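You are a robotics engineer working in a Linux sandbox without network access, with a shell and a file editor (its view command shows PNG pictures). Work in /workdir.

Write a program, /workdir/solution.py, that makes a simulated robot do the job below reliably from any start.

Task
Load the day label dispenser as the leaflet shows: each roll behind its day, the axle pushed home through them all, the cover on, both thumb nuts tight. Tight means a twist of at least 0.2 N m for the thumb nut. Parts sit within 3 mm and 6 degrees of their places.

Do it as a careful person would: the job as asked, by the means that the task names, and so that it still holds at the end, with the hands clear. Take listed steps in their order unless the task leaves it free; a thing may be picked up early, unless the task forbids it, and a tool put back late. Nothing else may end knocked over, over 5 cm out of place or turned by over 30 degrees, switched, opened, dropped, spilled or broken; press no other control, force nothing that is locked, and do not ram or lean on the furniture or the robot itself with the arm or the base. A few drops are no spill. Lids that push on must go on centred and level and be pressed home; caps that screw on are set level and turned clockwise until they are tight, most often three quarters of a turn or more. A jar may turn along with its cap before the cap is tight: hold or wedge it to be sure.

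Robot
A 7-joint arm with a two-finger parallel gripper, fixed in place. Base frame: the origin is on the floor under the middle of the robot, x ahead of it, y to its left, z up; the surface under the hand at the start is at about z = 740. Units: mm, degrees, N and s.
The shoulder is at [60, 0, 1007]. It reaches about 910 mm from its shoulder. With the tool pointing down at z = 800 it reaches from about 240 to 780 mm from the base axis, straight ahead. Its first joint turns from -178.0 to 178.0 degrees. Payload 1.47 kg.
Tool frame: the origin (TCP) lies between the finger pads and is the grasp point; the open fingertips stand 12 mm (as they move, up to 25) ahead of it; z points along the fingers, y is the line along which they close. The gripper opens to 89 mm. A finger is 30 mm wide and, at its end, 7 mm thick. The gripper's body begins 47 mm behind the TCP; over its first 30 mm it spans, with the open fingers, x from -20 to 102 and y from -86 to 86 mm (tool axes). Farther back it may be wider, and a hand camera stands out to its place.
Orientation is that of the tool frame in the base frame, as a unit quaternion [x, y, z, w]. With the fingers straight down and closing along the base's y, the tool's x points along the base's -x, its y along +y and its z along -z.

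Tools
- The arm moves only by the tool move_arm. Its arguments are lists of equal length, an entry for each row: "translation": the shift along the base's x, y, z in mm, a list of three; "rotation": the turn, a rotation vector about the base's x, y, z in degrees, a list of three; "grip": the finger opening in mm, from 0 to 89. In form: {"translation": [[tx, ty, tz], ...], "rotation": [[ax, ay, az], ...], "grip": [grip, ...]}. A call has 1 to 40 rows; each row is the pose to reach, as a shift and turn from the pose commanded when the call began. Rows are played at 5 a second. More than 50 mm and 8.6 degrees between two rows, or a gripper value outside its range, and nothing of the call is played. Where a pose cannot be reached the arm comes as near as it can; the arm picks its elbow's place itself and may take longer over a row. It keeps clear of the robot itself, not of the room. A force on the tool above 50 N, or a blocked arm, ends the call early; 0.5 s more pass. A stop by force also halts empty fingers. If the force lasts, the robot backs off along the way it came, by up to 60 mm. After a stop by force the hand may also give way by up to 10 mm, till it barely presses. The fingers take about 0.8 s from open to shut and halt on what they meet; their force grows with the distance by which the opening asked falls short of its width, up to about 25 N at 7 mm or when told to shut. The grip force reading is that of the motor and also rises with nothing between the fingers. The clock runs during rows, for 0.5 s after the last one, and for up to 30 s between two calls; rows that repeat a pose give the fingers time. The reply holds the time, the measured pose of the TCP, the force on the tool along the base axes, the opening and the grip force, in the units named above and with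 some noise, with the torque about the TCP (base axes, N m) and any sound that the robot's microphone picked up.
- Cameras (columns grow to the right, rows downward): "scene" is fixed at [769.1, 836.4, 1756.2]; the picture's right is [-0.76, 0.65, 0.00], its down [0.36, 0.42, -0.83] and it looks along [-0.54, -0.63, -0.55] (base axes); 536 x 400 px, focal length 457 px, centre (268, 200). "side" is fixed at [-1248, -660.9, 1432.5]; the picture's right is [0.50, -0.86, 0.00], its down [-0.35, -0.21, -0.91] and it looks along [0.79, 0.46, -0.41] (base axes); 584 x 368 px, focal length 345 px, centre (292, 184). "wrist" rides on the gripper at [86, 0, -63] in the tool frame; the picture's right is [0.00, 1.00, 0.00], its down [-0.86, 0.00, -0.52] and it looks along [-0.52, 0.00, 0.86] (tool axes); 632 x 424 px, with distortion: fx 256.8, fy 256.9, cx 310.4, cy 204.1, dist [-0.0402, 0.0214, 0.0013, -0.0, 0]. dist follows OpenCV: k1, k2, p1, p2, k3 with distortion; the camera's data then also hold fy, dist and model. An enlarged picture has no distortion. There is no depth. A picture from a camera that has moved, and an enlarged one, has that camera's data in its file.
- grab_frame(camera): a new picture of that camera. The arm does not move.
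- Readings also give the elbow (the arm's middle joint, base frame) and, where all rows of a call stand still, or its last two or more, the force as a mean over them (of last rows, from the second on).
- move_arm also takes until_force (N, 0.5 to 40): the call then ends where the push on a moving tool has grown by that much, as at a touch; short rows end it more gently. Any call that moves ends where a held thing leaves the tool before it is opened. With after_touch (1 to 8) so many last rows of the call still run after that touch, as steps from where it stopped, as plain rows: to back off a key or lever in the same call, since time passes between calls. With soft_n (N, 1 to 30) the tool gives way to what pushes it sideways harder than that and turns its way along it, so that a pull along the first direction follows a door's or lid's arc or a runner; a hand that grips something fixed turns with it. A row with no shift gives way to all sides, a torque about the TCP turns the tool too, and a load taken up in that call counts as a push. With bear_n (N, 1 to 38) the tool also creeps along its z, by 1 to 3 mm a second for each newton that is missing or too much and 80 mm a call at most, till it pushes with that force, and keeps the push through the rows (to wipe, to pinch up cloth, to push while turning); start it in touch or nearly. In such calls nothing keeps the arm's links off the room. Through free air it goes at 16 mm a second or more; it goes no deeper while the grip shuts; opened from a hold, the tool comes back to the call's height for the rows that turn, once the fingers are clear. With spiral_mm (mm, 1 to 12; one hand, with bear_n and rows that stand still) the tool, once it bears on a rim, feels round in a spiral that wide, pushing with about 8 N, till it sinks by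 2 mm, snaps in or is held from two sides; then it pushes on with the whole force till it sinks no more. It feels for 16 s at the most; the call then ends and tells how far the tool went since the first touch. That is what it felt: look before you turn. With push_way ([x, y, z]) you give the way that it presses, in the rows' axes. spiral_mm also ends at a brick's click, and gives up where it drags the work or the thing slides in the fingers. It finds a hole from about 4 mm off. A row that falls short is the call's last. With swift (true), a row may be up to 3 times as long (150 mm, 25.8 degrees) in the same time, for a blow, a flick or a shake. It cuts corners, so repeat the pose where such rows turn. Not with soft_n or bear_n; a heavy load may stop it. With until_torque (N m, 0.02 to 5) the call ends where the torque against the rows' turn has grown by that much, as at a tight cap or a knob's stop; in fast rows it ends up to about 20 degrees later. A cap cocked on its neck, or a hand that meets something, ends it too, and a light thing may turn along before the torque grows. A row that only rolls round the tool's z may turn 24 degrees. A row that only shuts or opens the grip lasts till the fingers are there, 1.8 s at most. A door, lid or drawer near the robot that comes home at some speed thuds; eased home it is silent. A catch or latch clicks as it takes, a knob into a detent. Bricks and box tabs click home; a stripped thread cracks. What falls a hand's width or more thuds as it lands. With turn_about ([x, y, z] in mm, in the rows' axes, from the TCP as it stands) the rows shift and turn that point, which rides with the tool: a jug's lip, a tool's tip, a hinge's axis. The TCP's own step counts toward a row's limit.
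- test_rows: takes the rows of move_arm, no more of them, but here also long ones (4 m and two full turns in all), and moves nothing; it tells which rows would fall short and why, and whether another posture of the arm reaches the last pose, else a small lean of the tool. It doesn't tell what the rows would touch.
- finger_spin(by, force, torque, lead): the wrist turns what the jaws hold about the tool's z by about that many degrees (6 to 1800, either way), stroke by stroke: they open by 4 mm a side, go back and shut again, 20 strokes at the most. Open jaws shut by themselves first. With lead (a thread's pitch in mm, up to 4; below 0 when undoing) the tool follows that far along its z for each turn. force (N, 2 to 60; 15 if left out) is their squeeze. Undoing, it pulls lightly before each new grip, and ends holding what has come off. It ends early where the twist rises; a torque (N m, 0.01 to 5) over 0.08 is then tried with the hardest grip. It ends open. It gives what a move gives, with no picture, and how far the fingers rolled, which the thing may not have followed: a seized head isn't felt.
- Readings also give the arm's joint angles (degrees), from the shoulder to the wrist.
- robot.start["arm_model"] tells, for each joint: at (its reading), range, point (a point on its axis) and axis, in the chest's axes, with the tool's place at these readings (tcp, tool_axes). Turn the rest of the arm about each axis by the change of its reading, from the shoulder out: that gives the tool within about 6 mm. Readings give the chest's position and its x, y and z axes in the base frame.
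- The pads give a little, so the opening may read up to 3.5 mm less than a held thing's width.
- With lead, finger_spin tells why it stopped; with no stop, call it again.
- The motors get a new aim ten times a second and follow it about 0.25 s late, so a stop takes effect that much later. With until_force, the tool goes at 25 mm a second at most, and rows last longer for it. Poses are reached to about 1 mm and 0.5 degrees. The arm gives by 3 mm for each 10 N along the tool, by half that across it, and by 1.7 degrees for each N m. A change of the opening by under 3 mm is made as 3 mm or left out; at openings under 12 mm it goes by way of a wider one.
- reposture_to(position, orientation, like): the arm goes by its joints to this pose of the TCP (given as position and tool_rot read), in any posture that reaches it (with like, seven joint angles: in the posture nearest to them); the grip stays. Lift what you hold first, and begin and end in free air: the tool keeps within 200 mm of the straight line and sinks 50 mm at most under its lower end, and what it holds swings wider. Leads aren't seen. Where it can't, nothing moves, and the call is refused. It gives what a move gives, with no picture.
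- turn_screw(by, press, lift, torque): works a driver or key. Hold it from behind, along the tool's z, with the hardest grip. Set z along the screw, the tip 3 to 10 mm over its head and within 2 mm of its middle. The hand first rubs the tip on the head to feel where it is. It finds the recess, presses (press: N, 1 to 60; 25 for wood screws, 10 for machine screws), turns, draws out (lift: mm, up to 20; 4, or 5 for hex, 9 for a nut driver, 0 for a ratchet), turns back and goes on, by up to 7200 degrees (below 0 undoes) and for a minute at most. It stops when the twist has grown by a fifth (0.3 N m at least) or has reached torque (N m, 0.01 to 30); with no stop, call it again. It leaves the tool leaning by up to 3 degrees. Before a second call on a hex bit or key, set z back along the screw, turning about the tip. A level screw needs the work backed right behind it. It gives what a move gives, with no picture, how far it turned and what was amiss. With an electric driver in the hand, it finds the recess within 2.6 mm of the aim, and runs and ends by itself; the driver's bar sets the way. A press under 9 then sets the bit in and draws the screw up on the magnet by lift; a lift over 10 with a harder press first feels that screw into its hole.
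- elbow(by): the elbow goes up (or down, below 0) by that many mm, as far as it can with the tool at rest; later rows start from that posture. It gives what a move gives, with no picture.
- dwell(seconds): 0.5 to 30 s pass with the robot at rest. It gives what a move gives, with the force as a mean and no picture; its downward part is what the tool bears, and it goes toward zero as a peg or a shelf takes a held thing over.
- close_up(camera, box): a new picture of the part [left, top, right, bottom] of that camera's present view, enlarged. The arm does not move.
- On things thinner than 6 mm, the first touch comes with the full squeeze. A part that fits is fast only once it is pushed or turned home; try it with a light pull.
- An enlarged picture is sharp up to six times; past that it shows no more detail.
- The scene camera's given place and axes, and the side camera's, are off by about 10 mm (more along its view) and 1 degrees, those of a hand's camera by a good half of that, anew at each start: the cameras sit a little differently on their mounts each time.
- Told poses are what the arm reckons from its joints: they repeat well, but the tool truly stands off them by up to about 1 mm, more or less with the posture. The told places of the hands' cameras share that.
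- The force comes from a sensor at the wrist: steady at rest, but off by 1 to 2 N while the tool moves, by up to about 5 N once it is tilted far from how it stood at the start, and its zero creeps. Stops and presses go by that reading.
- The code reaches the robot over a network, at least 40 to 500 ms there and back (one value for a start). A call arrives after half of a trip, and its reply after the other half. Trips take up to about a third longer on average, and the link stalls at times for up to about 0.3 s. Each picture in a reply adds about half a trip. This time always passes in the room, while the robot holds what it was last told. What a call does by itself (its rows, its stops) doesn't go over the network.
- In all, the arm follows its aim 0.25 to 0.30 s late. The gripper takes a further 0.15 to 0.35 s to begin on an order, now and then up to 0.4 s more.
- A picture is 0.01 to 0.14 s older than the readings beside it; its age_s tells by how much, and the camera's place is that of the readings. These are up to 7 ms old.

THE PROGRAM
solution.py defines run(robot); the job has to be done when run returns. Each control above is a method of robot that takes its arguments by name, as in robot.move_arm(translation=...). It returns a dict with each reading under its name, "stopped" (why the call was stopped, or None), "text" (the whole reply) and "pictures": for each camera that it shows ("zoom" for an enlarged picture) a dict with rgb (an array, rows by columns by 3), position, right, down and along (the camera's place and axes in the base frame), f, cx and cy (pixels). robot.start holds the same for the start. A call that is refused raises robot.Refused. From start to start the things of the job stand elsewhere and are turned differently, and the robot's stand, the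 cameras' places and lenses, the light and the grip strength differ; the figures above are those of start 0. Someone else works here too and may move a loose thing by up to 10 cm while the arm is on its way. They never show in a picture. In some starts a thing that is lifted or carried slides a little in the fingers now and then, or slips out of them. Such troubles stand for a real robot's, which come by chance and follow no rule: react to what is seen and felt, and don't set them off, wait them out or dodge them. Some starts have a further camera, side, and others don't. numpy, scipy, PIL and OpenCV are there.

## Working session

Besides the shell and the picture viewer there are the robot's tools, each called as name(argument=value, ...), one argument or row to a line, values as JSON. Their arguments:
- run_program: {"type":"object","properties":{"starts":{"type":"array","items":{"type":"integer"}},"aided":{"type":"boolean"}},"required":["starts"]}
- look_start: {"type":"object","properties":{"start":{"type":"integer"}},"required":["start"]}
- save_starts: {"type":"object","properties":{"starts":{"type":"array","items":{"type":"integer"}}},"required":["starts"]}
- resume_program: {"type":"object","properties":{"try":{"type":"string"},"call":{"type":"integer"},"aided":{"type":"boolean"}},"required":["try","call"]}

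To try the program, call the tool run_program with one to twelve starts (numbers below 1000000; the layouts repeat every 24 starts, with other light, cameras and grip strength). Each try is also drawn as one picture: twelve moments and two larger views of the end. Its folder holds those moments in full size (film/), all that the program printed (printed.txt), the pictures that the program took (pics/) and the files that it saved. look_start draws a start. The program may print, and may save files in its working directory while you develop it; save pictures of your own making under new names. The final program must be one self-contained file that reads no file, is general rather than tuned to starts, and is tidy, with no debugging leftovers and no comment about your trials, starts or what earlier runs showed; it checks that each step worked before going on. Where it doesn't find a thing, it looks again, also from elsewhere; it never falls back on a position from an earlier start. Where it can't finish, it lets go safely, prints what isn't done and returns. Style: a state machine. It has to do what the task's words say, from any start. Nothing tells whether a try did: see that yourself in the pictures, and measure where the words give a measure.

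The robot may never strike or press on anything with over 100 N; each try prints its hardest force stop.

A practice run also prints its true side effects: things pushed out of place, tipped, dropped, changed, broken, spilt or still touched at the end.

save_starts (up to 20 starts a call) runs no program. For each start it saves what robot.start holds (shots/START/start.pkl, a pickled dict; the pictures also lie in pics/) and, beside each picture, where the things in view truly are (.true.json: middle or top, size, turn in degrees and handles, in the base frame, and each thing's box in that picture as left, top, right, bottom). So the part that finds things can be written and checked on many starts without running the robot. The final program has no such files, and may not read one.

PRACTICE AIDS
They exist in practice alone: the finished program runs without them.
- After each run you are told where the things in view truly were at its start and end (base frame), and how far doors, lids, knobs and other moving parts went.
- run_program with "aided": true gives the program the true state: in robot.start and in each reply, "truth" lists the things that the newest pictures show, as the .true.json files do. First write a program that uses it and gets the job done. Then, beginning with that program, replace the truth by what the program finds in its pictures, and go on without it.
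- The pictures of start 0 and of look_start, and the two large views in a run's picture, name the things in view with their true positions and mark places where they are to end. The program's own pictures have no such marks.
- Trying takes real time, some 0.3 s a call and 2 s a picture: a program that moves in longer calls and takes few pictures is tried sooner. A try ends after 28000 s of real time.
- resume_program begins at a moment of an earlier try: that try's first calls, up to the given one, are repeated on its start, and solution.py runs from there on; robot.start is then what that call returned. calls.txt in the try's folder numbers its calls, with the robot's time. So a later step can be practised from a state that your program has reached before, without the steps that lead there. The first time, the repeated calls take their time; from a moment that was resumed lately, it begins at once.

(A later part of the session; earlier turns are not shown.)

```bash
cd /workdir && cat src/d_parts.py src/d_spot.py
```

```text
def lathe(*rings):
    """Points on circles about the first axis, each given as (place along it, radius)."""
    a = np.linspace(0.0, 2 * np.pi, 60, endpoint=False)
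    return np.vstack([np.column_stack([np.full(len(a), x), r * np.cos(a), r * np.sin(a)]) for x, r in rings])


class Solid:
    """A convex piece of a part: a body of revolution about the first axis, or a box."""

    def __init__(self, points):
        self.points = points
        self.round = len(points) > 8
        low, high = points.min(0), points.max(0)
        self.middle, self.half = (low + high) / 2, (high - low) / 2
        along = np.linspace(low[0], high[0], int(self.half[0] / 4.0) + 2)
        self.skin = lathe(*[(x, self.half[1]) for x in along])[::5] if self.round else skin(*zip(low, high), 10.0)

    def distance(self, points):
        q = np.abs(points - self.middle)
        if self.round:
            return outside(np.stack([q[..., 0], np.hypot(q[..., 1], q[..., 2])], -1) - self.half[:2])
        return outside(q - self.half)

    def outline(self, eye, gap):
        """Points along its outline as seen from the eye, and the outline's direction at each."""
        rays = unit(self.points - eye)
        facing = axis_frame(eye, rays.mean(0)).into(self.points)
        flat = (facing[:, 1:] / np.maximum(facing[:, :1], 1.0) * 1000.0).astype(np.float32)
        order = cv2.convexHull(flat, clockwise=False, returnPoints=False).ravel()
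        loop = self.points[np.append(order, order[0])]
        run = np.append(0.0, np.cumsum(np.linalg.norm(np.diff(loop, axis=0), axis=1)))
        places = np.arange(gap / 2, run[-1], gap)
        piece = np.searchsorted(run, places) - 1
        along = unit(np.diff(loop, axis=0))[piece]
        return loop[piece] + along * (places - run[piece])[:, None], along


SHAPES = {
    'roll': [Solid(lathe(*[(s * (ROLL_HALF - k), ROLL_R - 0.7 + k) for s in (-1, 1) for k in (0.0, 0.7)]))],
    'axle': [Solid(lathe((-AXLE_HALF, KNOB_R - 2.2), (2.2 - AXLE_HALF, KNOB_R), (KNOB_LENGTH - AXLE_HALF, KNOB_R))),
             Solid(lathe((KNOB_LENGTH - AXLE_HALF, ROD_R), (AXLE_HALF - 5.0, ROD_R), (AXLE_HALF, 3.0)))],
    'cover': [Solid(corners(*[(-half, half) for half in COVER_HALF]))],
    'nut': [Solid(lathe((-NUT_HALF, 7.0), (-2.5, NUT_R), (NUT_HALF, NUT_R)))],
}


class Part:
    """A loose part and its pose in the dispenser's frame, as far as that is known."""

    def __init__(self, kind, name, seat=None):
        self.kind, self.name, self.seat = kind, name, seat
        self.pose = None
        self.done = False
        self.setbacks = 0

    def __str__(self):
        return self.kind if self.name == self.kind else '%s %s' % (self.name, self.kind)

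    @property
    def solids(self):
        return SHAPES[self.kind]

    @property
    def points(self):
        return np.vstack([solid.points for solid in self.solids])

    @property
    def skin(self):
        """Points all over it, a few mm apart."""
        return np.vstack([solid.skin for solid in self.solids])

    def distance(self, points, pose=None):
        inside = (pose or self.pose).into(points)
        return np.min([solid.distance(inside) for solid in self.solids], axis=0)

    def around(self, pose, margin):
        """The corners of a box around the part at this pose."""
        return pose.out(corners(*zip(self.points.min(0) - margin, self.points.max(0) + margin)))

    def resting_height(self, pose):
        """How high its middle is if it lies like this on the table, the tray, the dispenser's base or the cover's rest."""
        u, v, _ = pose.origin
        if self.kind == 'cover':
            return 15.0 if abs(v + 101.0) < 35.0 and abs(u) < 80.0 else COVER_HALF[2]
        ground = TRAY_TOP if -400 < u < -179 and -86 < v < 65 else BASE_TOP if abs(u) < WALL_IN and -36 < v < 56 else 0.0
        return ground + pose.origin[2] - pose.out(self.points)[:, 2].min()

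    def turn_onto(self, pose, goal):
        """The least turn, as a rotation vector, that makes the part at `pose` lie as at `goal`."""
        if self.kind == 'cover':
            return min((turn_between(pose.axes, goal.spun(angle * EZ).axes) for angle in (0, 180)), key=np.linalg.norm)
        axis, aim = pose.axes[:, 0], goal.axes[:, 0]
        aim = -aim if self.kind != 'axle' and axis @ aim < 0 else aim
        across = np.cross(axis, aim)
        size = np.linalg.norm(across)
        return across / max(size, 1e-9) * np.degrees(np.arctan2(size, axis @ aim))

    def lies_at(self, pose, goal, distance=3.0, angle=6.0):
        return (np.linalg.norm(pose.origin - goal.origin) < distance
                and np.linalg.norm(self.turn_onto(pose, goal)) < angle)

    def likeness(self, view):
        """How much each pixel looks like this part; it falls by about one across its outline."""
        if self.kind == 'cover':
            gleam = ramp(view.rgb.min(2).astype(np.float32), 232.0, 248.0) * ramp(view.val, 1.04, 1.12)
            return np.maximum(view.hued(213, 25) * ramp(view.sat, 0.03, 0.17) * ramp(view.val, 0.4, 0.6), gleam)
        if self.kind in ('nut', 'axle'):
            return -0.6 * np.log(view.val + 0.1)
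        if self.name == 'black':
            red, green, blue = cv2.split(view.colour)
            tinge = np.maximum(np.abs(green - red), np.abs(blue - green) - 0.03) / (view.val + 0.08)
            return (ramp(view.val, 0.75, 0.4) + ramp(view.val, 0.35, 0.1)) / 2.0 * ramp(tinge, 0.2, 0.06)
        return view.hued(*ROLL_HUES[self.name]) * ramp(view.sat, *((0.3, 0.55) if self.name == 'blue' else (0.1, 0.35)))


ROLL_HUES = dict(HUES, brown=(23, 10))


def disc(pixels):
    return cv2.getStructuringElement(cv2.MORPH_ELLIPSE, (int(min(pixels, 120.0)) | 1,) * 2)


def tray_colour(view):
    return view.hued(188, 22) * ramp(view.sat, 0.08, 0.34)


def hidden(points, eye, obstacles, skip=0.0):
    """Which points have an obstacle between them and the eye, farther off than `skip`."""
    way = eye - points
    steps = np.arange(skip + 1.0, 150.0, 4.0)[:, None, None]
    along = points + np.minimum(steps, np.linalg.norm(way, axis=1)[:, None]) * unit(way)
    return np.any([(distance(along) < 0.8).any(0) for distance in obstacles], axis=0) if obstacles else np.zeros(len(points), bool)


def sharp_steps(profiles):
    """Profiles that fall at each sharp step of the given ones, up or down, and ignore soft shading."""
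    slope = np.nan_to_num(np.diff(profiles, prepend=profiles[:, :1]))
    slope = gaussian_filter1d(slope, 1.5) - gaussian_filter1d(slope, 6.0)
    return 0.0 * profiles - 2.0 * np.cumsum(np.abs(slope), axis=1)


class Outline:
    """The visible outline of a part at a pose, and how an image falls across it within `reach` mm."""

    def __init__(self, view, image, part, pose, reach, obstacles):
        eye = pose.into(view.camera.origin)
        points, along = [], []
        for solid in part.solids:
            p, t = solid.outline(eye, max(1.5, solid.half.max() / 50.0))
            alone = ~hidden(p, eye, [other.distance for other in part.solids if other is not solid])
            points.append(p[alone])
            along.append(t[alone])
        points, along = np.vstack(points), np.vstack(along)
        places = pose.out(points)
        keep = np.isfinite(view.sample(image, view.project(places)[None])[0]) & (view.camera.into(places)[:, 2] > 20.0)
        keep[keep] = ~hidden(places[keep], view.camera.origin, obstacles, 3.0)
        self.view, self.points = view, points[keep]
        if len(self.points) < 12:
            raise Trouble('too little of the %s is in view' % part)
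        self.pixels = view.project(places[keep])
        normals = unit(view.project(pose.out(self.points + 0.2 * along[keep])) - self.pixels)[:, ::-1] * [1, -1]
        scale = view.f / view.camera.into(places[keep])[:, 2:]
        self.across = normals / scale
        span = max(min(0.15 * reach, 0.8), 1.5 / np.median(scale))
        self.offsets = np.arange(-reach - span, reach + 1.1 * span, span / 4.0)
        self.profiles = view.sample(image, self.pixels[:, None] + self.offsets[:, None] * (normals * scale)[:, None])
        self.shiny = (part.kind == 'axle') & (self.points[:, 0] > KNOB_LENGTH - AXLE_HALF + 0.01)
        self.profiles[self.shiny] = sharp_steps(self.profiles[self.shiny])
        self.edge, self.fall = steps_along(-self.profiles, self.offsets, 4)
        lengthwise = np.diff(view.project(pose.out(self.points.mean(0) + [0 * EX, EX])), axis=0)[0]
        angle = np.arctan2(*normals.T) - np.arctan2(*lengthwise)
        self.side = np.round(angle / (np.pi / 2)).astype(int) % 4
        self.weight = 1.0 / np.sqrt(np.bincount(self.side)[self.side])

    def shifts(self, pose):
        """How far each point moves outward, in mm, if the part takes another pose."""
        return ((self.view.project(pose.out(self.points)) - self.pixels) * self.across).sum(1)

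    def votes(self, shifts, blur):
        """For each row of shifts, how much of the shifted outline lies on edges, give or take `blur` mm."""
        gap = self.offsets[1] - self.offsets[0]
        edges = np.tanh(np.maximum(np.nan_to_num(self.profiles[:, :-8] - self.profiles[:, 8:]), 0.0) / 0.25)
        near = np.arange(-int(blur / gap), int(blur / gap) + 1) * gap / blur
        edges = grey_dilation(edges, structure=-0.8 * np.abs(near)[None], mode='constant')
        places = np.round((shifts - self.offsets[4]) / gap).astype(int)
        inside = (places >= 0) & (places < edges.shape[1])
        values = edges[np.arange(len(edges)), np.clip(places, 0, edges.shape[1] - 1)] * inside
        return values @ self.weight / self.weight.sum()


SCATTER = np.random.default_rng(0).uniform(-1.0, 1.0, (4000, 6))


def fit_outline(part, pose, view, spread, obstacles=(), axes=np.eye(3), pivot=None, sides=3):
    """Moves the part until its outline lies on the edges in the view.

    `spread` tells how far it may be off: mm along and degrees about the `axes`.
    Gives the pose and the share of the outline found there, as a mean over its
    four sides, of which so many must show.  The axle is judged by its knob.
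    """
    image = part.likeness(view)
    pivot = pose.origin if pivot is None else pivot
    pixel = 1.0 / view.scale_at(pivot)
    spread = np.append(spread, 0.1 + 0.6 * pixel)       # the last unknown is how much blur swells the outline

    def placed(x):
        spin = turn(axes @ (x * spread)[3:6])
        return Frame(pivot + axes @ (x * spread)[:3] + spin @ (pose.origin - pivot), spin @ pose.axes)

    def gaps(x):
        return outline.shifts(placed(x)) + x[6] * spread[6] - outline.edge

    try:
        outline = Outline(view, image, part, pose, 1.3 * spread[:3].max() + 2.0, obstacles)
        slopes = np.array([outline.shifts(placed(step)) for step in np.eye(7)[:6]])
        best = np.zeros((1, 6))
        for scale in (1.0, 0.4, 0.15):
            tries = np.vstack([best, best[np.arange(len(SCATTER)) % len(best)] + scale * SCATTER])
            votes = outline.votes(tries @ slopes, 0.3 + 0.3 * scale * spread[:3].max()) - 0.02 * (tries ** 2).sum(1)
            best = tries[np.argsort(-votes)[:10]]
        x = np.append(best[0], 0.0)
        for reach in (2.0, 1.2, 1.0):
            reach = max(reach, 2.0 * pixel)
            outline = Outline(view, image, part, placed(x), reach, obstacles)
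            weight = ramp(outline.fall, 0.03, 0.3) * outline.weight
            for _ in range(3):
                root = np.sqrt(weight / (1.0 + (gaps(x) / (0.1 + 0.2 * reach)) ** 2)) / 0.5
                x = least_squares(lambda x: np.append(root * gaps(x), 2.0 * x), x, max_nfev=3).x
    except Trouble:
        return pose, 0.0
    found = (outline.fall > 0.08) & (np.abs(gaps(x)) < max(0.8, 1.2 * pixel))
    judged = ~outline.shiny if sides > 2 else np.ones_like(found)
    shares = [found[judged & (outline.side == k)].mean() for k in range(4) if (judged & (outline.side == k)).sum() >= 4]
    return placed(x), float(np.sum(shares) / max(len(shares), sides))


def work_area(view):
    """The pixels that look steeply enough at the table around the dispenser, less its day strip."""
    rows, cols = np.indices(view.free.shape)
    pixels = np.dstack([cols, rows])
    u, v, _ = view.on_level(pixels, 0.0).transpose(2, 0, 1)
    strip = view.outline(corners((-112, 112), (LABEL_V - 12, LABEL_V + 12), (LABEL_Z,)))
    return view.free & ~strip & (view.rays(pixels)[..., 2] < -0.6) & (u > -560) & (u < 325) & (v > -200) & (v < 430)


def patches(view, mask, smallest):
    """The convex outlines of a mask's patches, without lines and specks under `smallest` mm."""
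    scale = view.f / view.camera.origin[2]
    mask = cv2.morphologyEx(mask.astype(np.uint8), cv2.MORPH_CLOSE, disc(5.0 * scale))
    outlines, _ = cv2.findContours(mask, cv2.RETR_EXTERNAL, cv2.CHAIN_APPROX_SIMPLE)
    mask = cv2.morphologyEx(cv2.drawContours(mask, outlines, -1, 1, -1), cv2.MORPH_OPEN, disc(smallest * scale))
    outlines, _ = cv2.findContours(mask, cv2.RETR_EXTERNAL, cv2.CHAIN_APPROX_SIMPLE)
    return [cv2.convexHull(outline).astype(np.float32) for outline in outlines if cv2.contourArea(outline) > 10]


def dark_patches(view, area):
    plain = area & (tray_colour(view) < 0.25)
    return [patch for limit in (0.42, 0.55, 0.68) for patch in patches(view, plain & (view.val < limit), 13.0)]


def centre_of(outline):
    m = cv2.moments(outline)
    return np.array([m['m10'], m['m01']]) / m['m00']


UPRIGHT = [EZ]
LEVEL = [level(heading) for heading in range(-80, 91, 10)]


def match_patch(view, part, points, patch, axes):
    """The axis with which a round body at rest covers a patch best: (overlap, pose)."""
    best, middle = (0.0, None), centre_of(patch)
    for axis in axes:
        pose = axis_frame(view.on_level(middle, 20.0), axis)
        height = KNOB_R if part.kind == 'axle' else part.resting_height(pose)
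        pose = Frame(view.on_level(middle, height), pose.axes)
        shape = cv2.convexHull(view.project(pose.out(points)).astype(np.float32))
        shift = middle - centre_of(shape)
        shared = cv2.intersectConvexConvex(shape + shift.astype(np.float32), patch)[0]
        overlap = shared / (cv2.contourArea(shape) + cv2.contourArea(patch) - shared)
        if overlap > best[0]:
            best = (overlap, Frame(view.on_level(middle + shift, height), pose.axes))
    return best


def spot_roll(view, area, part):
    found = []
    for patch in patches(view, area & (part.likeness(view) > (0.2 if part.name == 'black' else 0.4)), 10.0):
        if part.name in ('brown', 'orange'):
            inside = cv2.fillConvexPoly(np.zeros(area.shape, np.uint8), patch.astype(np.int32), 1).astype(bool)
            if (np.percentile(view.val[inside & (view.sat > 0.1)], 70) > 0.88) != (part.name == 'orange'):
                continue
        found += [match_patch(view, part, part.points, patch, axes) for axes in (LEVEL, UPRIGHT)]
    return [match for match in found if match[0] > 0.65]


def spot_nut(view, area, part):
    found = []
    for patch in dark_patches(view, area):
        overlap, pose = match_patch(view, part, part.points, patch, LEVEL)
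        found += [match_patch(view, part, part.points, patch, UPRIGHT), (overlap - 0.1, pose)]
    return [match for match in found if match[0] > 0.6]


def spot_axle(view, area, part):
    """Looks for a knob from which a dark-flanked rod leads away."""
    found = []
    knob = part.solids[0]
    shade = np.log(view.val + 0.1)
    headings = np.radians(np.arange(0.0, 360.0, 0.5))[:, None]
    along = np.arange(16.0, 240.0, 4.0)

    def lane(start, side):
        x, y = along * np.cos(headings) - side * np.sin(headings), along * np.sin(headings) + side * np.cos(headings)
        return view.sample(shade, view.project(start + np.dstack([x, y, np.broadcast_to(-AXLE_DIP * along, x.shape)])))

    for patch in dark_patches(view, area):
        overlap, pose = match_patch(view, part, knob.points - knob.middle, patch, LEVEL)
        if overlap < 0.5:
            continue
        evidence = np.minimum(*[lane(pose.origin, s * 12.0) - np.minimum(lane(pose.origin, s * 3.0), lane(pose.origin, s * 5.5))
                                for s in (-1, 1)])
        seen = np.isfinite(evidence).mean(1) > 0.55
        score = np.where(seen, np.mean(np.nan_to_num(np.clip(evidence / 0.12, -1, 1), nan=0.4), axis=1), 0.0)
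        score = np.convolve(np.tile(score, 3), np.ones(3) / 3, 'same')[len(score):-len(score)]
        axis = unit(level(np.degrees(headings[score.argmax(), 0])) - AXLE_DIP * EZ)
        found.append((score.max(), axis_frame(pose.origin - knob.middle[0] * axis, axis)))
    return [match for match in found if match[0] > 0.3]


def spot_cover(view, area, part):
    """Looks for a bluish rectangle."""
    image = part.likeness(view) * ramp(view.sat, 0.45, 0.3)
    image[view.outline(corners((-WALL_OUT, WALL_OUT), (-30, 30), (0, 60)))] = 0.0
    image[~area] = np.nan
    res, steps = 2.0, np.arange(-400.0, 401.0, 2.0)
    inner = (2 * COVER_HALF[:2] / res).astype(int) | 1
    best = (0.0, None)
    for heading in np.arange(-90.0, 90.0, 2.0):
        frame = flat_frame(view.camera.origin * [1, 1, 0], heading)
        flat = np.nan_to_num(view.plan(image, frame, steps, steps, 16.0), nan=0.4)
        sums = [cv2.boxFilter(flat, -1, tuple(map(int, size)), normalize=False, borderType=cv2.BORDER_CONSTANT)
                for size in (inner, inner + 8)]
        score = (2 * sums[0] - sums[1]) / inner.prod()
        row, col = np.unravel_index(score.argmax(), score.shape)
        if score[row, col] > best[0]:
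            best = (score[row, col], Frame(frame.out([steps[col], steps[row], 15.0]), frame.axes))
    return [best] if best[0] > 0.45 else []


def spot(view, part):
    """Where in an overview the part might be, the likeliest pose first."""
    finder = {'roll': spot_roll, 'axle': spot_axle, 'cover': spot_cover, 'nut': spot_nut}[part.kind]
    poses = []
    for _, pose in sorted(finder(view, work_area(view), part), key=lambda match: -match[0]):
        if not any(part.lies_at(pose, other, 8.0, 30.0) for other in poses):
            poses.append(pose)
    return poses
```

```bash
cd /workdir && cat src/b_view.py src/dev.py src/m.py mk.sh lg.sh tl.sh
```

```text
class View:
    """An enlarged picture of the hand camera, with the camera's corrected place."""

    def __init__(self, picture, tool, opening, mount, within=WORLD, tint=None):
        self.rgb = picture['rgb']
        self.f = float(picture['f'])
        self.centre = np.array([picture['cx'], picture['cy']], float) - 0.5
        left, _, right = np.linalg.svd(np.column_stack([picture[k] for k in ('right', 'down', 'along')]))
        self.told = within.holding(Frame(picture['position'], left @ right))
        self.tool, self.opening = within.holding(tool), opening
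        self.remount(mount)
        self.free = self.clear_of_fingers(1.2 if mount.origin.any() else 7.0)
        smooth = cv2.GaussianBlur(self.rgb.astype(np.float32), (0, 0), 0.8)
        self.white = white_of(smooth, self.free) if tint is None else tint
        self.colour = (smooth / self.white).astype(np.float32)
        self.hue, self.sat, self.val = cv2.split(cv2.cvtColor(self.colour, cv2.COLOR_RGB2HSV))

    def remount(self, mount):
        self.camera = self.told.carry(mount)

    def project(self, points, camera=None):
        q = (camera or self.camera).into(points)
        return q[..., :2] / np.maximum(q[..., 2:], 1.0) * self.f + self.centre

    def rays(self, pixels):
        q = (np.asarray(pixels, float) - self.centre) / self.f
        return unit(np.concatenate([q, np.ones_like(q[..., :1])], -1) @ self.camera.axes.T)

    def on_level(self, pixels, z):
        """Where the pixels' rays meet the level plane at height z."""
        rays = self.rays(pixels)
        return self.camera.origin + rays * (z - self.camera.origin[2]) / np.minimum(rays[..., 2:], -1e-3)

    def scale_at(self, point):
        """Pixels to the millimetre at a point."""
        return self.f / max(self.camera.into(point)[2], 1.0)

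    def outline(self, points):
        """The mask of the convex outline of a set of points."""
        mask = np.zeros(self.rgb.shape[:2], np.uint8)
        pixels = np.clip(self.project(points), -4000, 4000)
        cv2.fillConvexPoly(mask, cv2.convexHull(np.round(pixels * 4).astype(np.int32)), 1, shift=2)
        return mask.astype(bool)

    def clear_of_fingers(self, margin):
        tip, inner = tip_ahead(self.opening), self.opening / 2.0
        blocks = [((-20, 20), (-52, 52), (-75, -47))]
        for s in (-1, 1):
            blocks.append(((-15, 15), (s * inner, s * (inner + 7)), (tip - 42, tip)))
            blocks.append(((-8, 8), (s * inner, s * (inner + 13)), (tip - 42, tip - 8)))
            blocks.append(((-15, 15), (s * min(inner - 2, 14), s * (inner + 42)), (tip - 80, tip - 56)))
            blocks.append(((-15, 15), (s * (inner - 3), s * (inner + 24)), (tip - 58, tip - 38)))
        free = np.ones(self.rgb.shape[:2], bool)
        for spans in blocks:
            free &= ~self.outline(self.tool.out(corners(*[(min(a) - margin, max(a) + margin) for a in spans])))
        return free

    def sample(self, image, pixels):
        """The image at the pixels (rows by columns by 2); NaN where it does not show the scene."""
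        pixels = np.clip(pixels, -10, 5000).astype(np.float32)
        x, y = pixels[..., 0], pixels[..., 1]
        values = cv2.remap(image.astype(np.float32), x, y, cv2.INTER_LINEAR)
        seen = cv2.remap(self.free.astype(np.float32), x, y, cv2.INTER_LINEAR) > 0.99
        values[~seen] = np.nan
        return values

    def hued(self, middle, width):
        return bell(wrap(self.hue - middle), 0.0, width)

    def plan(self, image, frame, us, vs, z):
        """The image as laid flat on the plane z of a frame; rows follow vs, columns us."""
        u, v = np.meshgrid(us, vs)
        return self.sample(image, self.project(frame.out(np.dstack([u, v, np.full_like(u, z)]))))


def corners(xs, ys, zs):
    return np.array([(x, y, z) for x in xs for y in ys for z in zs], float)


def bell(x, middle, width):
    return np.exp(-0.5 * ((x - middle) / width) ** 2)


def ramp(x, low, high):
    return np.clip((x - low) / (high - low), 0.0, 1.0)


def white_of(rgb, free):
    """The colour of a picture's bright neutral surfaces, which is mostly the table's."""
    top, low = rgb.max(2), rgb.min(2)
    plain = free & (top - low < 0.22 * top) & (top < 253)
    if plain.sum() < 500:
        return np.full(3, 230.0)
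    plain &= top >= np.percentile(top[plain], 60)
    return np.median(rgb[plain], axis=0)


HUES = {'blue': (220, 16), 'yellow': (55, 10), 'red': (358, 9), 'green': (135, 18), 'orange': (27, 9)}


def label_maps(view):
    """How much each pixel looks like each of the brightly coloured day labels."""
    return {name: view.hued(*hue) * ramp(view.sat, 0.1, 0.3) for name, hue in HUES.items()}


def find_strip(view, centre, half, headings, res):
    """Searches around `centre` for the row of day labels: (score, the dispenser's frame)."""
    ground = flat_frame(centre, 0.0)
    steps = np.arange(-half, half + res / 2, res)
    size = max(3, int(14 / res) | 1)
    maps = {}
    for name, image in label_maps(view).items():
        flat = np.nan_to_num(view.plan(image, ground, steps, steps, BASE_TOP))
        maps[name] = np.log(cv2.blur(flat, (size, size)) + 0.03)
    best = (-np.inf, None)
    for heading in headings:
        total = 0.0
        for name, image in maps.items():
            dx, dy, _ = BAY_U[DAYS.index(name)] * level(heading) / res
            total = total + cv2.warpAffine(image, np.array([[1, 0, -dx], [0, 1, -dy]]), image.shape[::-1],
                                           borderValue=np.log(0.03))
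        total = cv2.GaussianBlur(total, (0, 0), 2.5 / res)
        row, col = np.unravel_index(total.argmax(), total.shape)
        if total[row, col] > best[0]:
            origin = ground.out([steps[col], steps[row], 0.0]) - LABEL_V * level(heading + 90)
            best = (total[row, col], flat_frame(origin, heading))
    return float(np.exp(best[0] / len(maps))), best[1]


def steps_along(profiles, offsets, span):
    """For each row of profiles, where it rises most steeply and by how much."""
    slope = np.nan_to_num(profiles[:, 2 * span:] - profiles[:, :-2 * span], nan=-1e3)
    peak = np.clip(slope.argmax(1), 1, slope.shape[1] - 2)
    rows = np.arange(len(slope))
    before, at, after = (slope[rows, peak + k] for k in (-1, 0, 1))
    fine = np.clip(0.5 * (after - before) / np.maximum(2 * at - before - after, 1e-6), -1, 1)
    inside = (at >= before) & (at >= after) & (np.minimum(before, after) > -1e3)
    return offsets[peak + span] + fine * (offsets[1] - offsets[0]), np.where(inside, at, 0.0)


def label_edges(view, frame, reach):
    """Measures the labels' borders: their points and normals, the pixel normals and the pixels found."""
    points, normals = [], []
    for u in BAY_U:
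        for s in (-1, 1):
            for k in np.linspace(-0.75, 0.75, 5):
                points += [(u + s * LABEL_HALF[0], LABEL_V + k * LABEL_HALF[1], LABEL_Z),
                           (u + k * LABEL_HALF[0], LABEL_V + s * LABEL_HALF[1], LABEL_Z)]
                normals += [s * EX, s * EY]
    points, normals = np.array(points), np.array(normals)
    offsets = np.arange(-reach - 0.6, reach + 0.65, 0.1)
    darkest = cv2.GaussianBlur(view.rgb.min(2).astype(np.float32), (0, 0), 0.7)
    profiles = view.sample(darkest, view.project(frame.out(points[:, None] + offsets[:, None] * normals[:, None])))
    found, strength = steps_along(profiles, offsets, 5)
    good = (strength > 18) & np.isfinite(profiles).all(1) & ~behind_walls(frame.into(view.camera.origin), points)
    hits = points + found[:, None] * normals
    pixels = view.project(frame.out(hits))
    tangent = unit(view.project(frame.out(hits + np.cross(EZ, normals))) - pixels)
    across = tangent[:, ::-1] * [1, -1] / view.scale_at(frame.out([0, LABEL_V, BASE_TOP]))
    return points[good], normals[good], across[good], pixels[good]


def behind_walls(eye, points, margin=4.0):
    """Which of the points (dispenser frame) an end wall hides from the eye."""
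    k = np.linspace(0.03, 0.6, 40)[:, None, None]
    u, v, z = np.abs(points + k * (eye - points)).transpose(2, 0, 1)
    return ((u > WALL_IN - margin) & (u < WALL_OUT + margin) & (v < WALL_HALF + margin)
            & (z < WALL_TOP + margin)).any(0)


def calibrate(views, guesses):
    """Fits the camera's mount and the dispenser's frame to the label borders in all views."""
    start = guesses[0]

    def unpack(x):
        return (Frame(x[:3], turn(x[3:6])), flat_frame(start.origin + x[6:9], start.heading + x[9]),
                x[11:].reshape(-1, 3))

    def misfit(x):
        mount, frame, wobble = unpack(x)
        parts = []
        for view, (points, normals, across, pixels), off in zip(views, edges, wobble):
            seen = view.project(frame.out(points + x[10] * normals) + off, view.told.carry(mount))
            parts.append(((seen - pixels) * across).sum(1) / 0.2)
        height = (frame.origin[2] - TABLE_NOMINAL) / 1.0
        return np.concatenate(parts + [x[:3] / 6.0, x[3:6] / 0.8, [height], wobble.ravel() / 0.08])

    x = np.zeros(11 + 3 * len(views))
    for reach in (3.0, 1.5, 1.0):
        edges = [label_edges(view, guess, reach) for view, guess in zip(views, guesses)]
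        x = least_squares(misfit, x, loss='soft_l1', x_scale='jac', max_nfev=25).x
        mount, frame, wobble = unpack(x)
        for view in views:
            view.remount(mount)
        guesses = [frame] * len(views)
    count = sum(len(e[0]) for e in edges)
    error = float(np.median(np.abs(misfit(x)[:count]))) * 0.2 if count else np.inf
    return mount, frame, error, count


class Eye:
    """The hand camera."""

    def __init__(self, robot, hand):
        self.robot, self.hand = robot, hand
        self.mount, self.within, self.tint = WORLD, WORLD, None
        picture = robot.start['pictures']['wrist']
        self.size = np.array(picture['rgb'].shape[1::-1], float)
        self.f, self.centre = picture['f'], np.array([picture['cx'], picture['cy']])
        self.in_tool = hand.frame.holding(View(picture, hand.frame, hand.width, self.mount).told)

    def look(self, points=None):
        """A picture, enlarged to the given points if there are any."""
        low, high = np.zeros(2), self.size
        if points is not None:
            q = self.hand.frame.carry(self.in_tool).carry(self.mount).into(self.within.out(points))
            q = q[:, :2] / np.maximum(q[:, 2:], 1.0)
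            pixels = np.clip(q * (1 - 0.02 * np.minimum((q ** 2).sum(1), 1.5))[:, None] * self.f + self.centre, 0, self.size)
            part = np.clip((np.ptp(pixels, axis=0) / self.size).max(), 1 / 6.0, 1.0)
            low = np.clip((pixels.min(0) + pixels.max(0) - part * self.size) / 2, 0, (1 - part) * self.size)
            high = low + part * self.size
        reply = self.robot.close_up(camera='wrist', box=[int(k) for k in (*low, *high)])
        return View(reply['pictures']['zoom'], self.hand.frame, self.hand.width, self.mount, self.within, self.tint)


def viewpoint(target, distance, R, off_axis=0.0):
    """The TCP that shows the target at this distance, `off_axis` degrees clear of the picture's middle."""
    return target - R @ (LENS + distance * turn(off_axis * EY) @ LENS_ALONG)


# ---- development only ----
import pickle, time, traceback, sys, os, glob, builtins
np.set_printoptions(precision=2, suppress=True, linewidth=160)
_log = open('log.txt', 'w', buffering=1)
say = builtins.print
def print(*a, **k):
    say(*a, file=_log, **k)
class Spy:
    def __init__(s, robot):
        s._r = robot; s.start = robot.start; s.Refused = robot.Refused; s.truth = {}; s.n = 0; s.t = 0; s.last = robot.start; s.verbose = True
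        s.take(robot.start)
    def take(s, r):
        nuts = 0
        for t in r.get('truth') or []:
            k = t['name']
            if k == 'thumb nut':
                k = k + str(nuts); nuts += 1
            s.truth[k] = t
        s.fresh = r.get('truth')
        if 't' in r: s.t = r['t']; s.last = r
    def __getattr__(s, k):
        f = getattr(s._r, k)
        def call(**kw):
            r = f(**kw); s.n += 1; s.take(r)
            if k not in ('close_up', 'grab_frame', 'test_rows'):
                extra = {a: b for a, b in r.items() if a not in ('stopped', 'text', 't', 'position', 'tool_rot', 'force', 'moment', 'grip_width', 'grip_force', 'joint angles', 'elbow', "joints allow a turn about the tool's z of", 'chest position', 'chest axes', 'truth', 'pictures', 'mean force')}
                if s.verbose or extra or r['stopped']:
                    J = JOB[0]
                    p = np.array(r['position']); F = np.array(r.get('mean force', r['force'])); M = np.array(r['moment'])
                    if J and J.frame is not None: p = J.frame.into(p); F = F @ J.frame.axes; M = M @ J.frame.axes
                    o = {a: b for a, b in kw.items() if a not in ('translation', 'rotation', 'grip', 'push_way')}
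                    print(f"   [{s.n} t={s.t}] {k if k != 'move_arm' else len(kw['grip'])} {o or ''} p={p.round(1)} F={F.round(1)} M={M} w={r['grip_width']} gf={r['grip_force']}", (r['stopped'] or '').replace('the force on the tool changed by as much as was asked', 'TOUCH').split('; the commanded')[0], {a: b for a, b in extra.items() if not a.startswith('stop')} or '', 'SHORT' if 'out of reach' in r['text'] else '')
            return r
        return call
JOB = [None]; TAG = ['']; EXTRA = [None]
_look = Eye.look
def look(self, points=None):
    v = _look(self, points)
    J = JOB[0]; v.n = self.robot.n; v.truth = self.robot.fresh
    fr = lambda f: None if f is None else (f.origin, f.axes)
    ok, jpg = cv2.imencode('.png', v.rgb[..., ::-1])
    pickle.dump(dict(png=jpg, f=v.f, centre=v.centre, told=fr(v.told), tool=fr(v.tool), opening=v.opening, mount=fr(self.mount), frame=fr(J.frame), truth=self.robot.fresh, tag=TAG[0], inD=True, tint=self.tint, extra=EXTRA[0], parts=flat(J.parts), within=fr(self.within)), open('w%04d.pk' % self.robot.n, 'wb'))
    return v
Eye.look = look
def truth_frame(th):
    red = np.array(th['red label roll']['centre']); br = np.array(th['brown label roll']['centre'])
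    h = round(heading_of(br - red) / 45) * 45
    o = red + 374 * level(h) - 35 * level(h + 90); o[2] = 740
    return flat_frame(o, h)
def tell(J, *names):
    for t in J.robot.fresh or []:
        if any(n in t['name'] for n in names):
            print('   TRUE', t['name'], J.frame.into(t['centre']).round(1), 'yaw', round(wrap(t['yaw'] - J.frame.heading), 1), 'tilt', t['tilt'], t['foot_top_z'], ('pitch %.1f' % axle_pitch(t)) if 'axle' in t['name'] else '', {k: v for k, v in t.items() if k not in ('name', 'centre', 'size', 'yaw', 'tilt', 'foot_top_z')} or '')
def peek(J, *names):
    """fresh truth of everything via the scene camera"""
    J.robot.grab_frame(camera='scene'); tell(J, *names)
def flat(o):
    if isinstance(o, Frame): return ('F', o.origin, o.axes)
    if isinstance(o, dict): return {k: flat(v) for k, v in o.items()}
    if isinstance(o, list): return [flat(v) for v in o]
    if type(o).__name__ == 'Part': return ('P', flat(o.__dict__))
    return o
def unflat(o):
    if isinstance(o, tuple) and len(o) == 3 and isinstance(o[0], str) and o[0] == 'F': return Frame(o[1], o[2])
    if isinstance(o, tuple) and len(o) == 2 and isinstance(o[0], str) and o[0] == 'P':
        p = Part.__new__(Part); p.__dict__.update(unflat(o[1])); return p
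    if isinstance(o, dict): return {k: unflat(v) for k, v in o.items()}
    if isinstance(o, list): return [unflat(v) for v in o]
    return o
def checkpoint(J, state):
    J.hand.note(J.robot.move_arm(translation=[[0, 0, 0]], rotation=[[0, 0, 0]], grip=[J.hand.grip]))
    d = dict(ip=J.parts.index(J.part) if J.part else None, job=flat({k: v for k, v in J.__dict__.items() if k not in ('robot', 'hand', 'eye')}), eye=flat({k: v for k, v in J.eye.__dict__.items() if k not in ('robot', 'hand')}),
             aim=(J.hand.aim_p, J.hand.aim_R, J.hand.grip), n=J.robot.n, state=state, t=J.robot.t, p=J.hand.p, truth=J.robot.truth)
    pickle.dump(d, open('c%04d.ck' % J.robot.n, 'wb')); print('CHECKPOINT', state, J.robot.n, J.robot.t)
def make(robot):
    """a fresh job, or the one whose checkpoint matches the resumed moment"""
    robot = Spy(robot)
    if robot.start['t'] < 1:
        J = Job(robot); JOB[0] = J; return J, 'locate'
    best = None
    for f in sorted(glob.glob('/workdir/runs/*/c*.ck'), reverse=True):
        d = pickle.load(open(f, 'rb'))
        e = abs(d['t'] - robot.start['t']) * 0.02 + np.abs(d['p'] - robot.start['position']).max()
        if best is None or e < best[0]: best = (e, f, d)
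    e, f, d = best; say('resume from', f, e)
    J = Job.__new__(Job); JOB[0] = J; J.robot = robot; J.hand = Hand(robot); J.hand.aim_p, J.hand.aim_R, J.hand.grip = d['aim']
    J.eye = Eye.__new__(Eye); J.eye.__dict__.update(unflat(d['eye'])); J.eye.robot, J.eye.hand = robot, J.hand
    J.__dict__.update(unflat(d['job'])); J.axle, J.cover = J.parts[7:9]; J.part = J.parts[d['ip']] if d['ip'] is not None else None; robot.n = d['n']; robot.truth = {**d['truth'], **robot.truth}
    return J, d['state']
def axle_pitch(t):
    ext = t['foot_top_z'][1] - t['foot_top_z'][0]; tilt = np.radians(t['tilt'])
    ps = np.radians(np.arange(0, 30, 0.05)); r = np.arccos(np.clip(np.cos(tilt) / np.cos(ps), -1, 1))
    return np.degrees(ps[np.abs(262 * np.sin(ps) + 22 * np.cos(ps) * (np.abs(np.cos(r)) + np.sin(r)) - ext).argmin()])
_measure = Job.measure
def measure(self, part, guess, view, *a, **k):
    f = 'w%04d.pk' % view.n; d = pickle.load(open(f, 'rb')); d['tag'] = '%s %s' % (STATE[0], part)
    d['extra'] = flat(dict(kind=part.kind, name=part.name, guess=guess, a=list(a), k=k)); pickle.dump(d, open(f, 'wb'))
    pose, share = _measure(self, part, guess, view, *a, **k)
    key = {'roll': part.name + ' label', 'axle': 'axle', 'cover': 'cover', 'nut': 'thumb'}[part.kind]
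    T = [t for t in self.robot.fresh or [] if key in t['name']]
    s = ''
    if T:
        t = min(T, key=lambda t: np.linalg.norm(self.frame.into(t['centre']) - pose.origin))
        s = 'err %s true yaw %.1f tilt %s' % ((pose.origin - self.frame.into(t['centre'])).round(1), wrap(t['yaw'] - self.frame.heading), t['tilt'])
    print('  MEASURE w%04d' % self.robot.n, part, 'q %.2f' % share, pose.origin.round(1), 'moved', (pose.origin - guess.origin).round(1), part.turn_onto(guess, pose).round(1), 'h %.1f z %.1f' % (pose.heading, np.degrees(np.arcsin(pose.axes[2, 0]))), s)
    TAG[0] = STATE[0]; EXTRA[0] = None
    return pose, share
Job.measure = measure
STATE = ['']
def run(robot):
    J, state = make(robot); robot = J.robot; troubles = 0
    while state != 'done':
        STATE[0] = TAG[0] = state
        robot.verbose = state not in ('locate', 'calibrate', 'survey')
        if state in ('take', 'push_axle', 'tighten', 'survey'): checkpoint(J, state)
        print('STATE', state, J.part, 't=%.0f' % robot.t)
        try:
            last, state = state, getattr(J, state)()
            if last == 'calibrate' and robot.truth:
                T = truth_frame(robot.truth)
                print('frame', T.into(J.frame.origin), wrap(J.frame.heading - T.heading))
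        except Trouble as e:
            troubles += 1
            print('TROUBLE', state, J.part, e); say('TROUBLE n=%d' % robot.n, state, J.part, e)
            peek(J, '')
            if troubles >= MAXT or J.part is None: break
            state = 'recover'
    say('end', state, 'calls', robot.n, 't', robot.t, [str(p) for p in J.parts if not p.done])
    peek(J, '')
MAXT = 1
#!/bin/bash
cd /workdir/src; cat a_base.py b_view.py c_room.py d_*.py e_*.py 2>/dev/null > ../solution.py
for f in "$@"; do cat $f.py >> ../solution.py; done
python3 -m py_compile ../solution.py
python3 /workdir/tmp/names.py
#!/bin/bash
# lg.sh 022_1 [pattern]
r=$(ls -d runs/${1/_/_start}); grep -E "${2:-MEASURE|TROUBLE|twists|frame}" $r/log.txt | cut -c1-${3:-190}
#!/bin/bash
# tl.sh 029_1 [from-pattern] [n]
r=$(ls -d runs/${1/_/_start}); grep -v "TRUE\|CHECKPOINT" $r/log.txt | sed -n "/${2:-.}/,\$p" | sed "s/{'until_force': \([0-9.]*\)}/uf\1/; s/  */ /g; s/stopped in row/row/" | cut -c1-${4:-170} | head -${3:-60}
```

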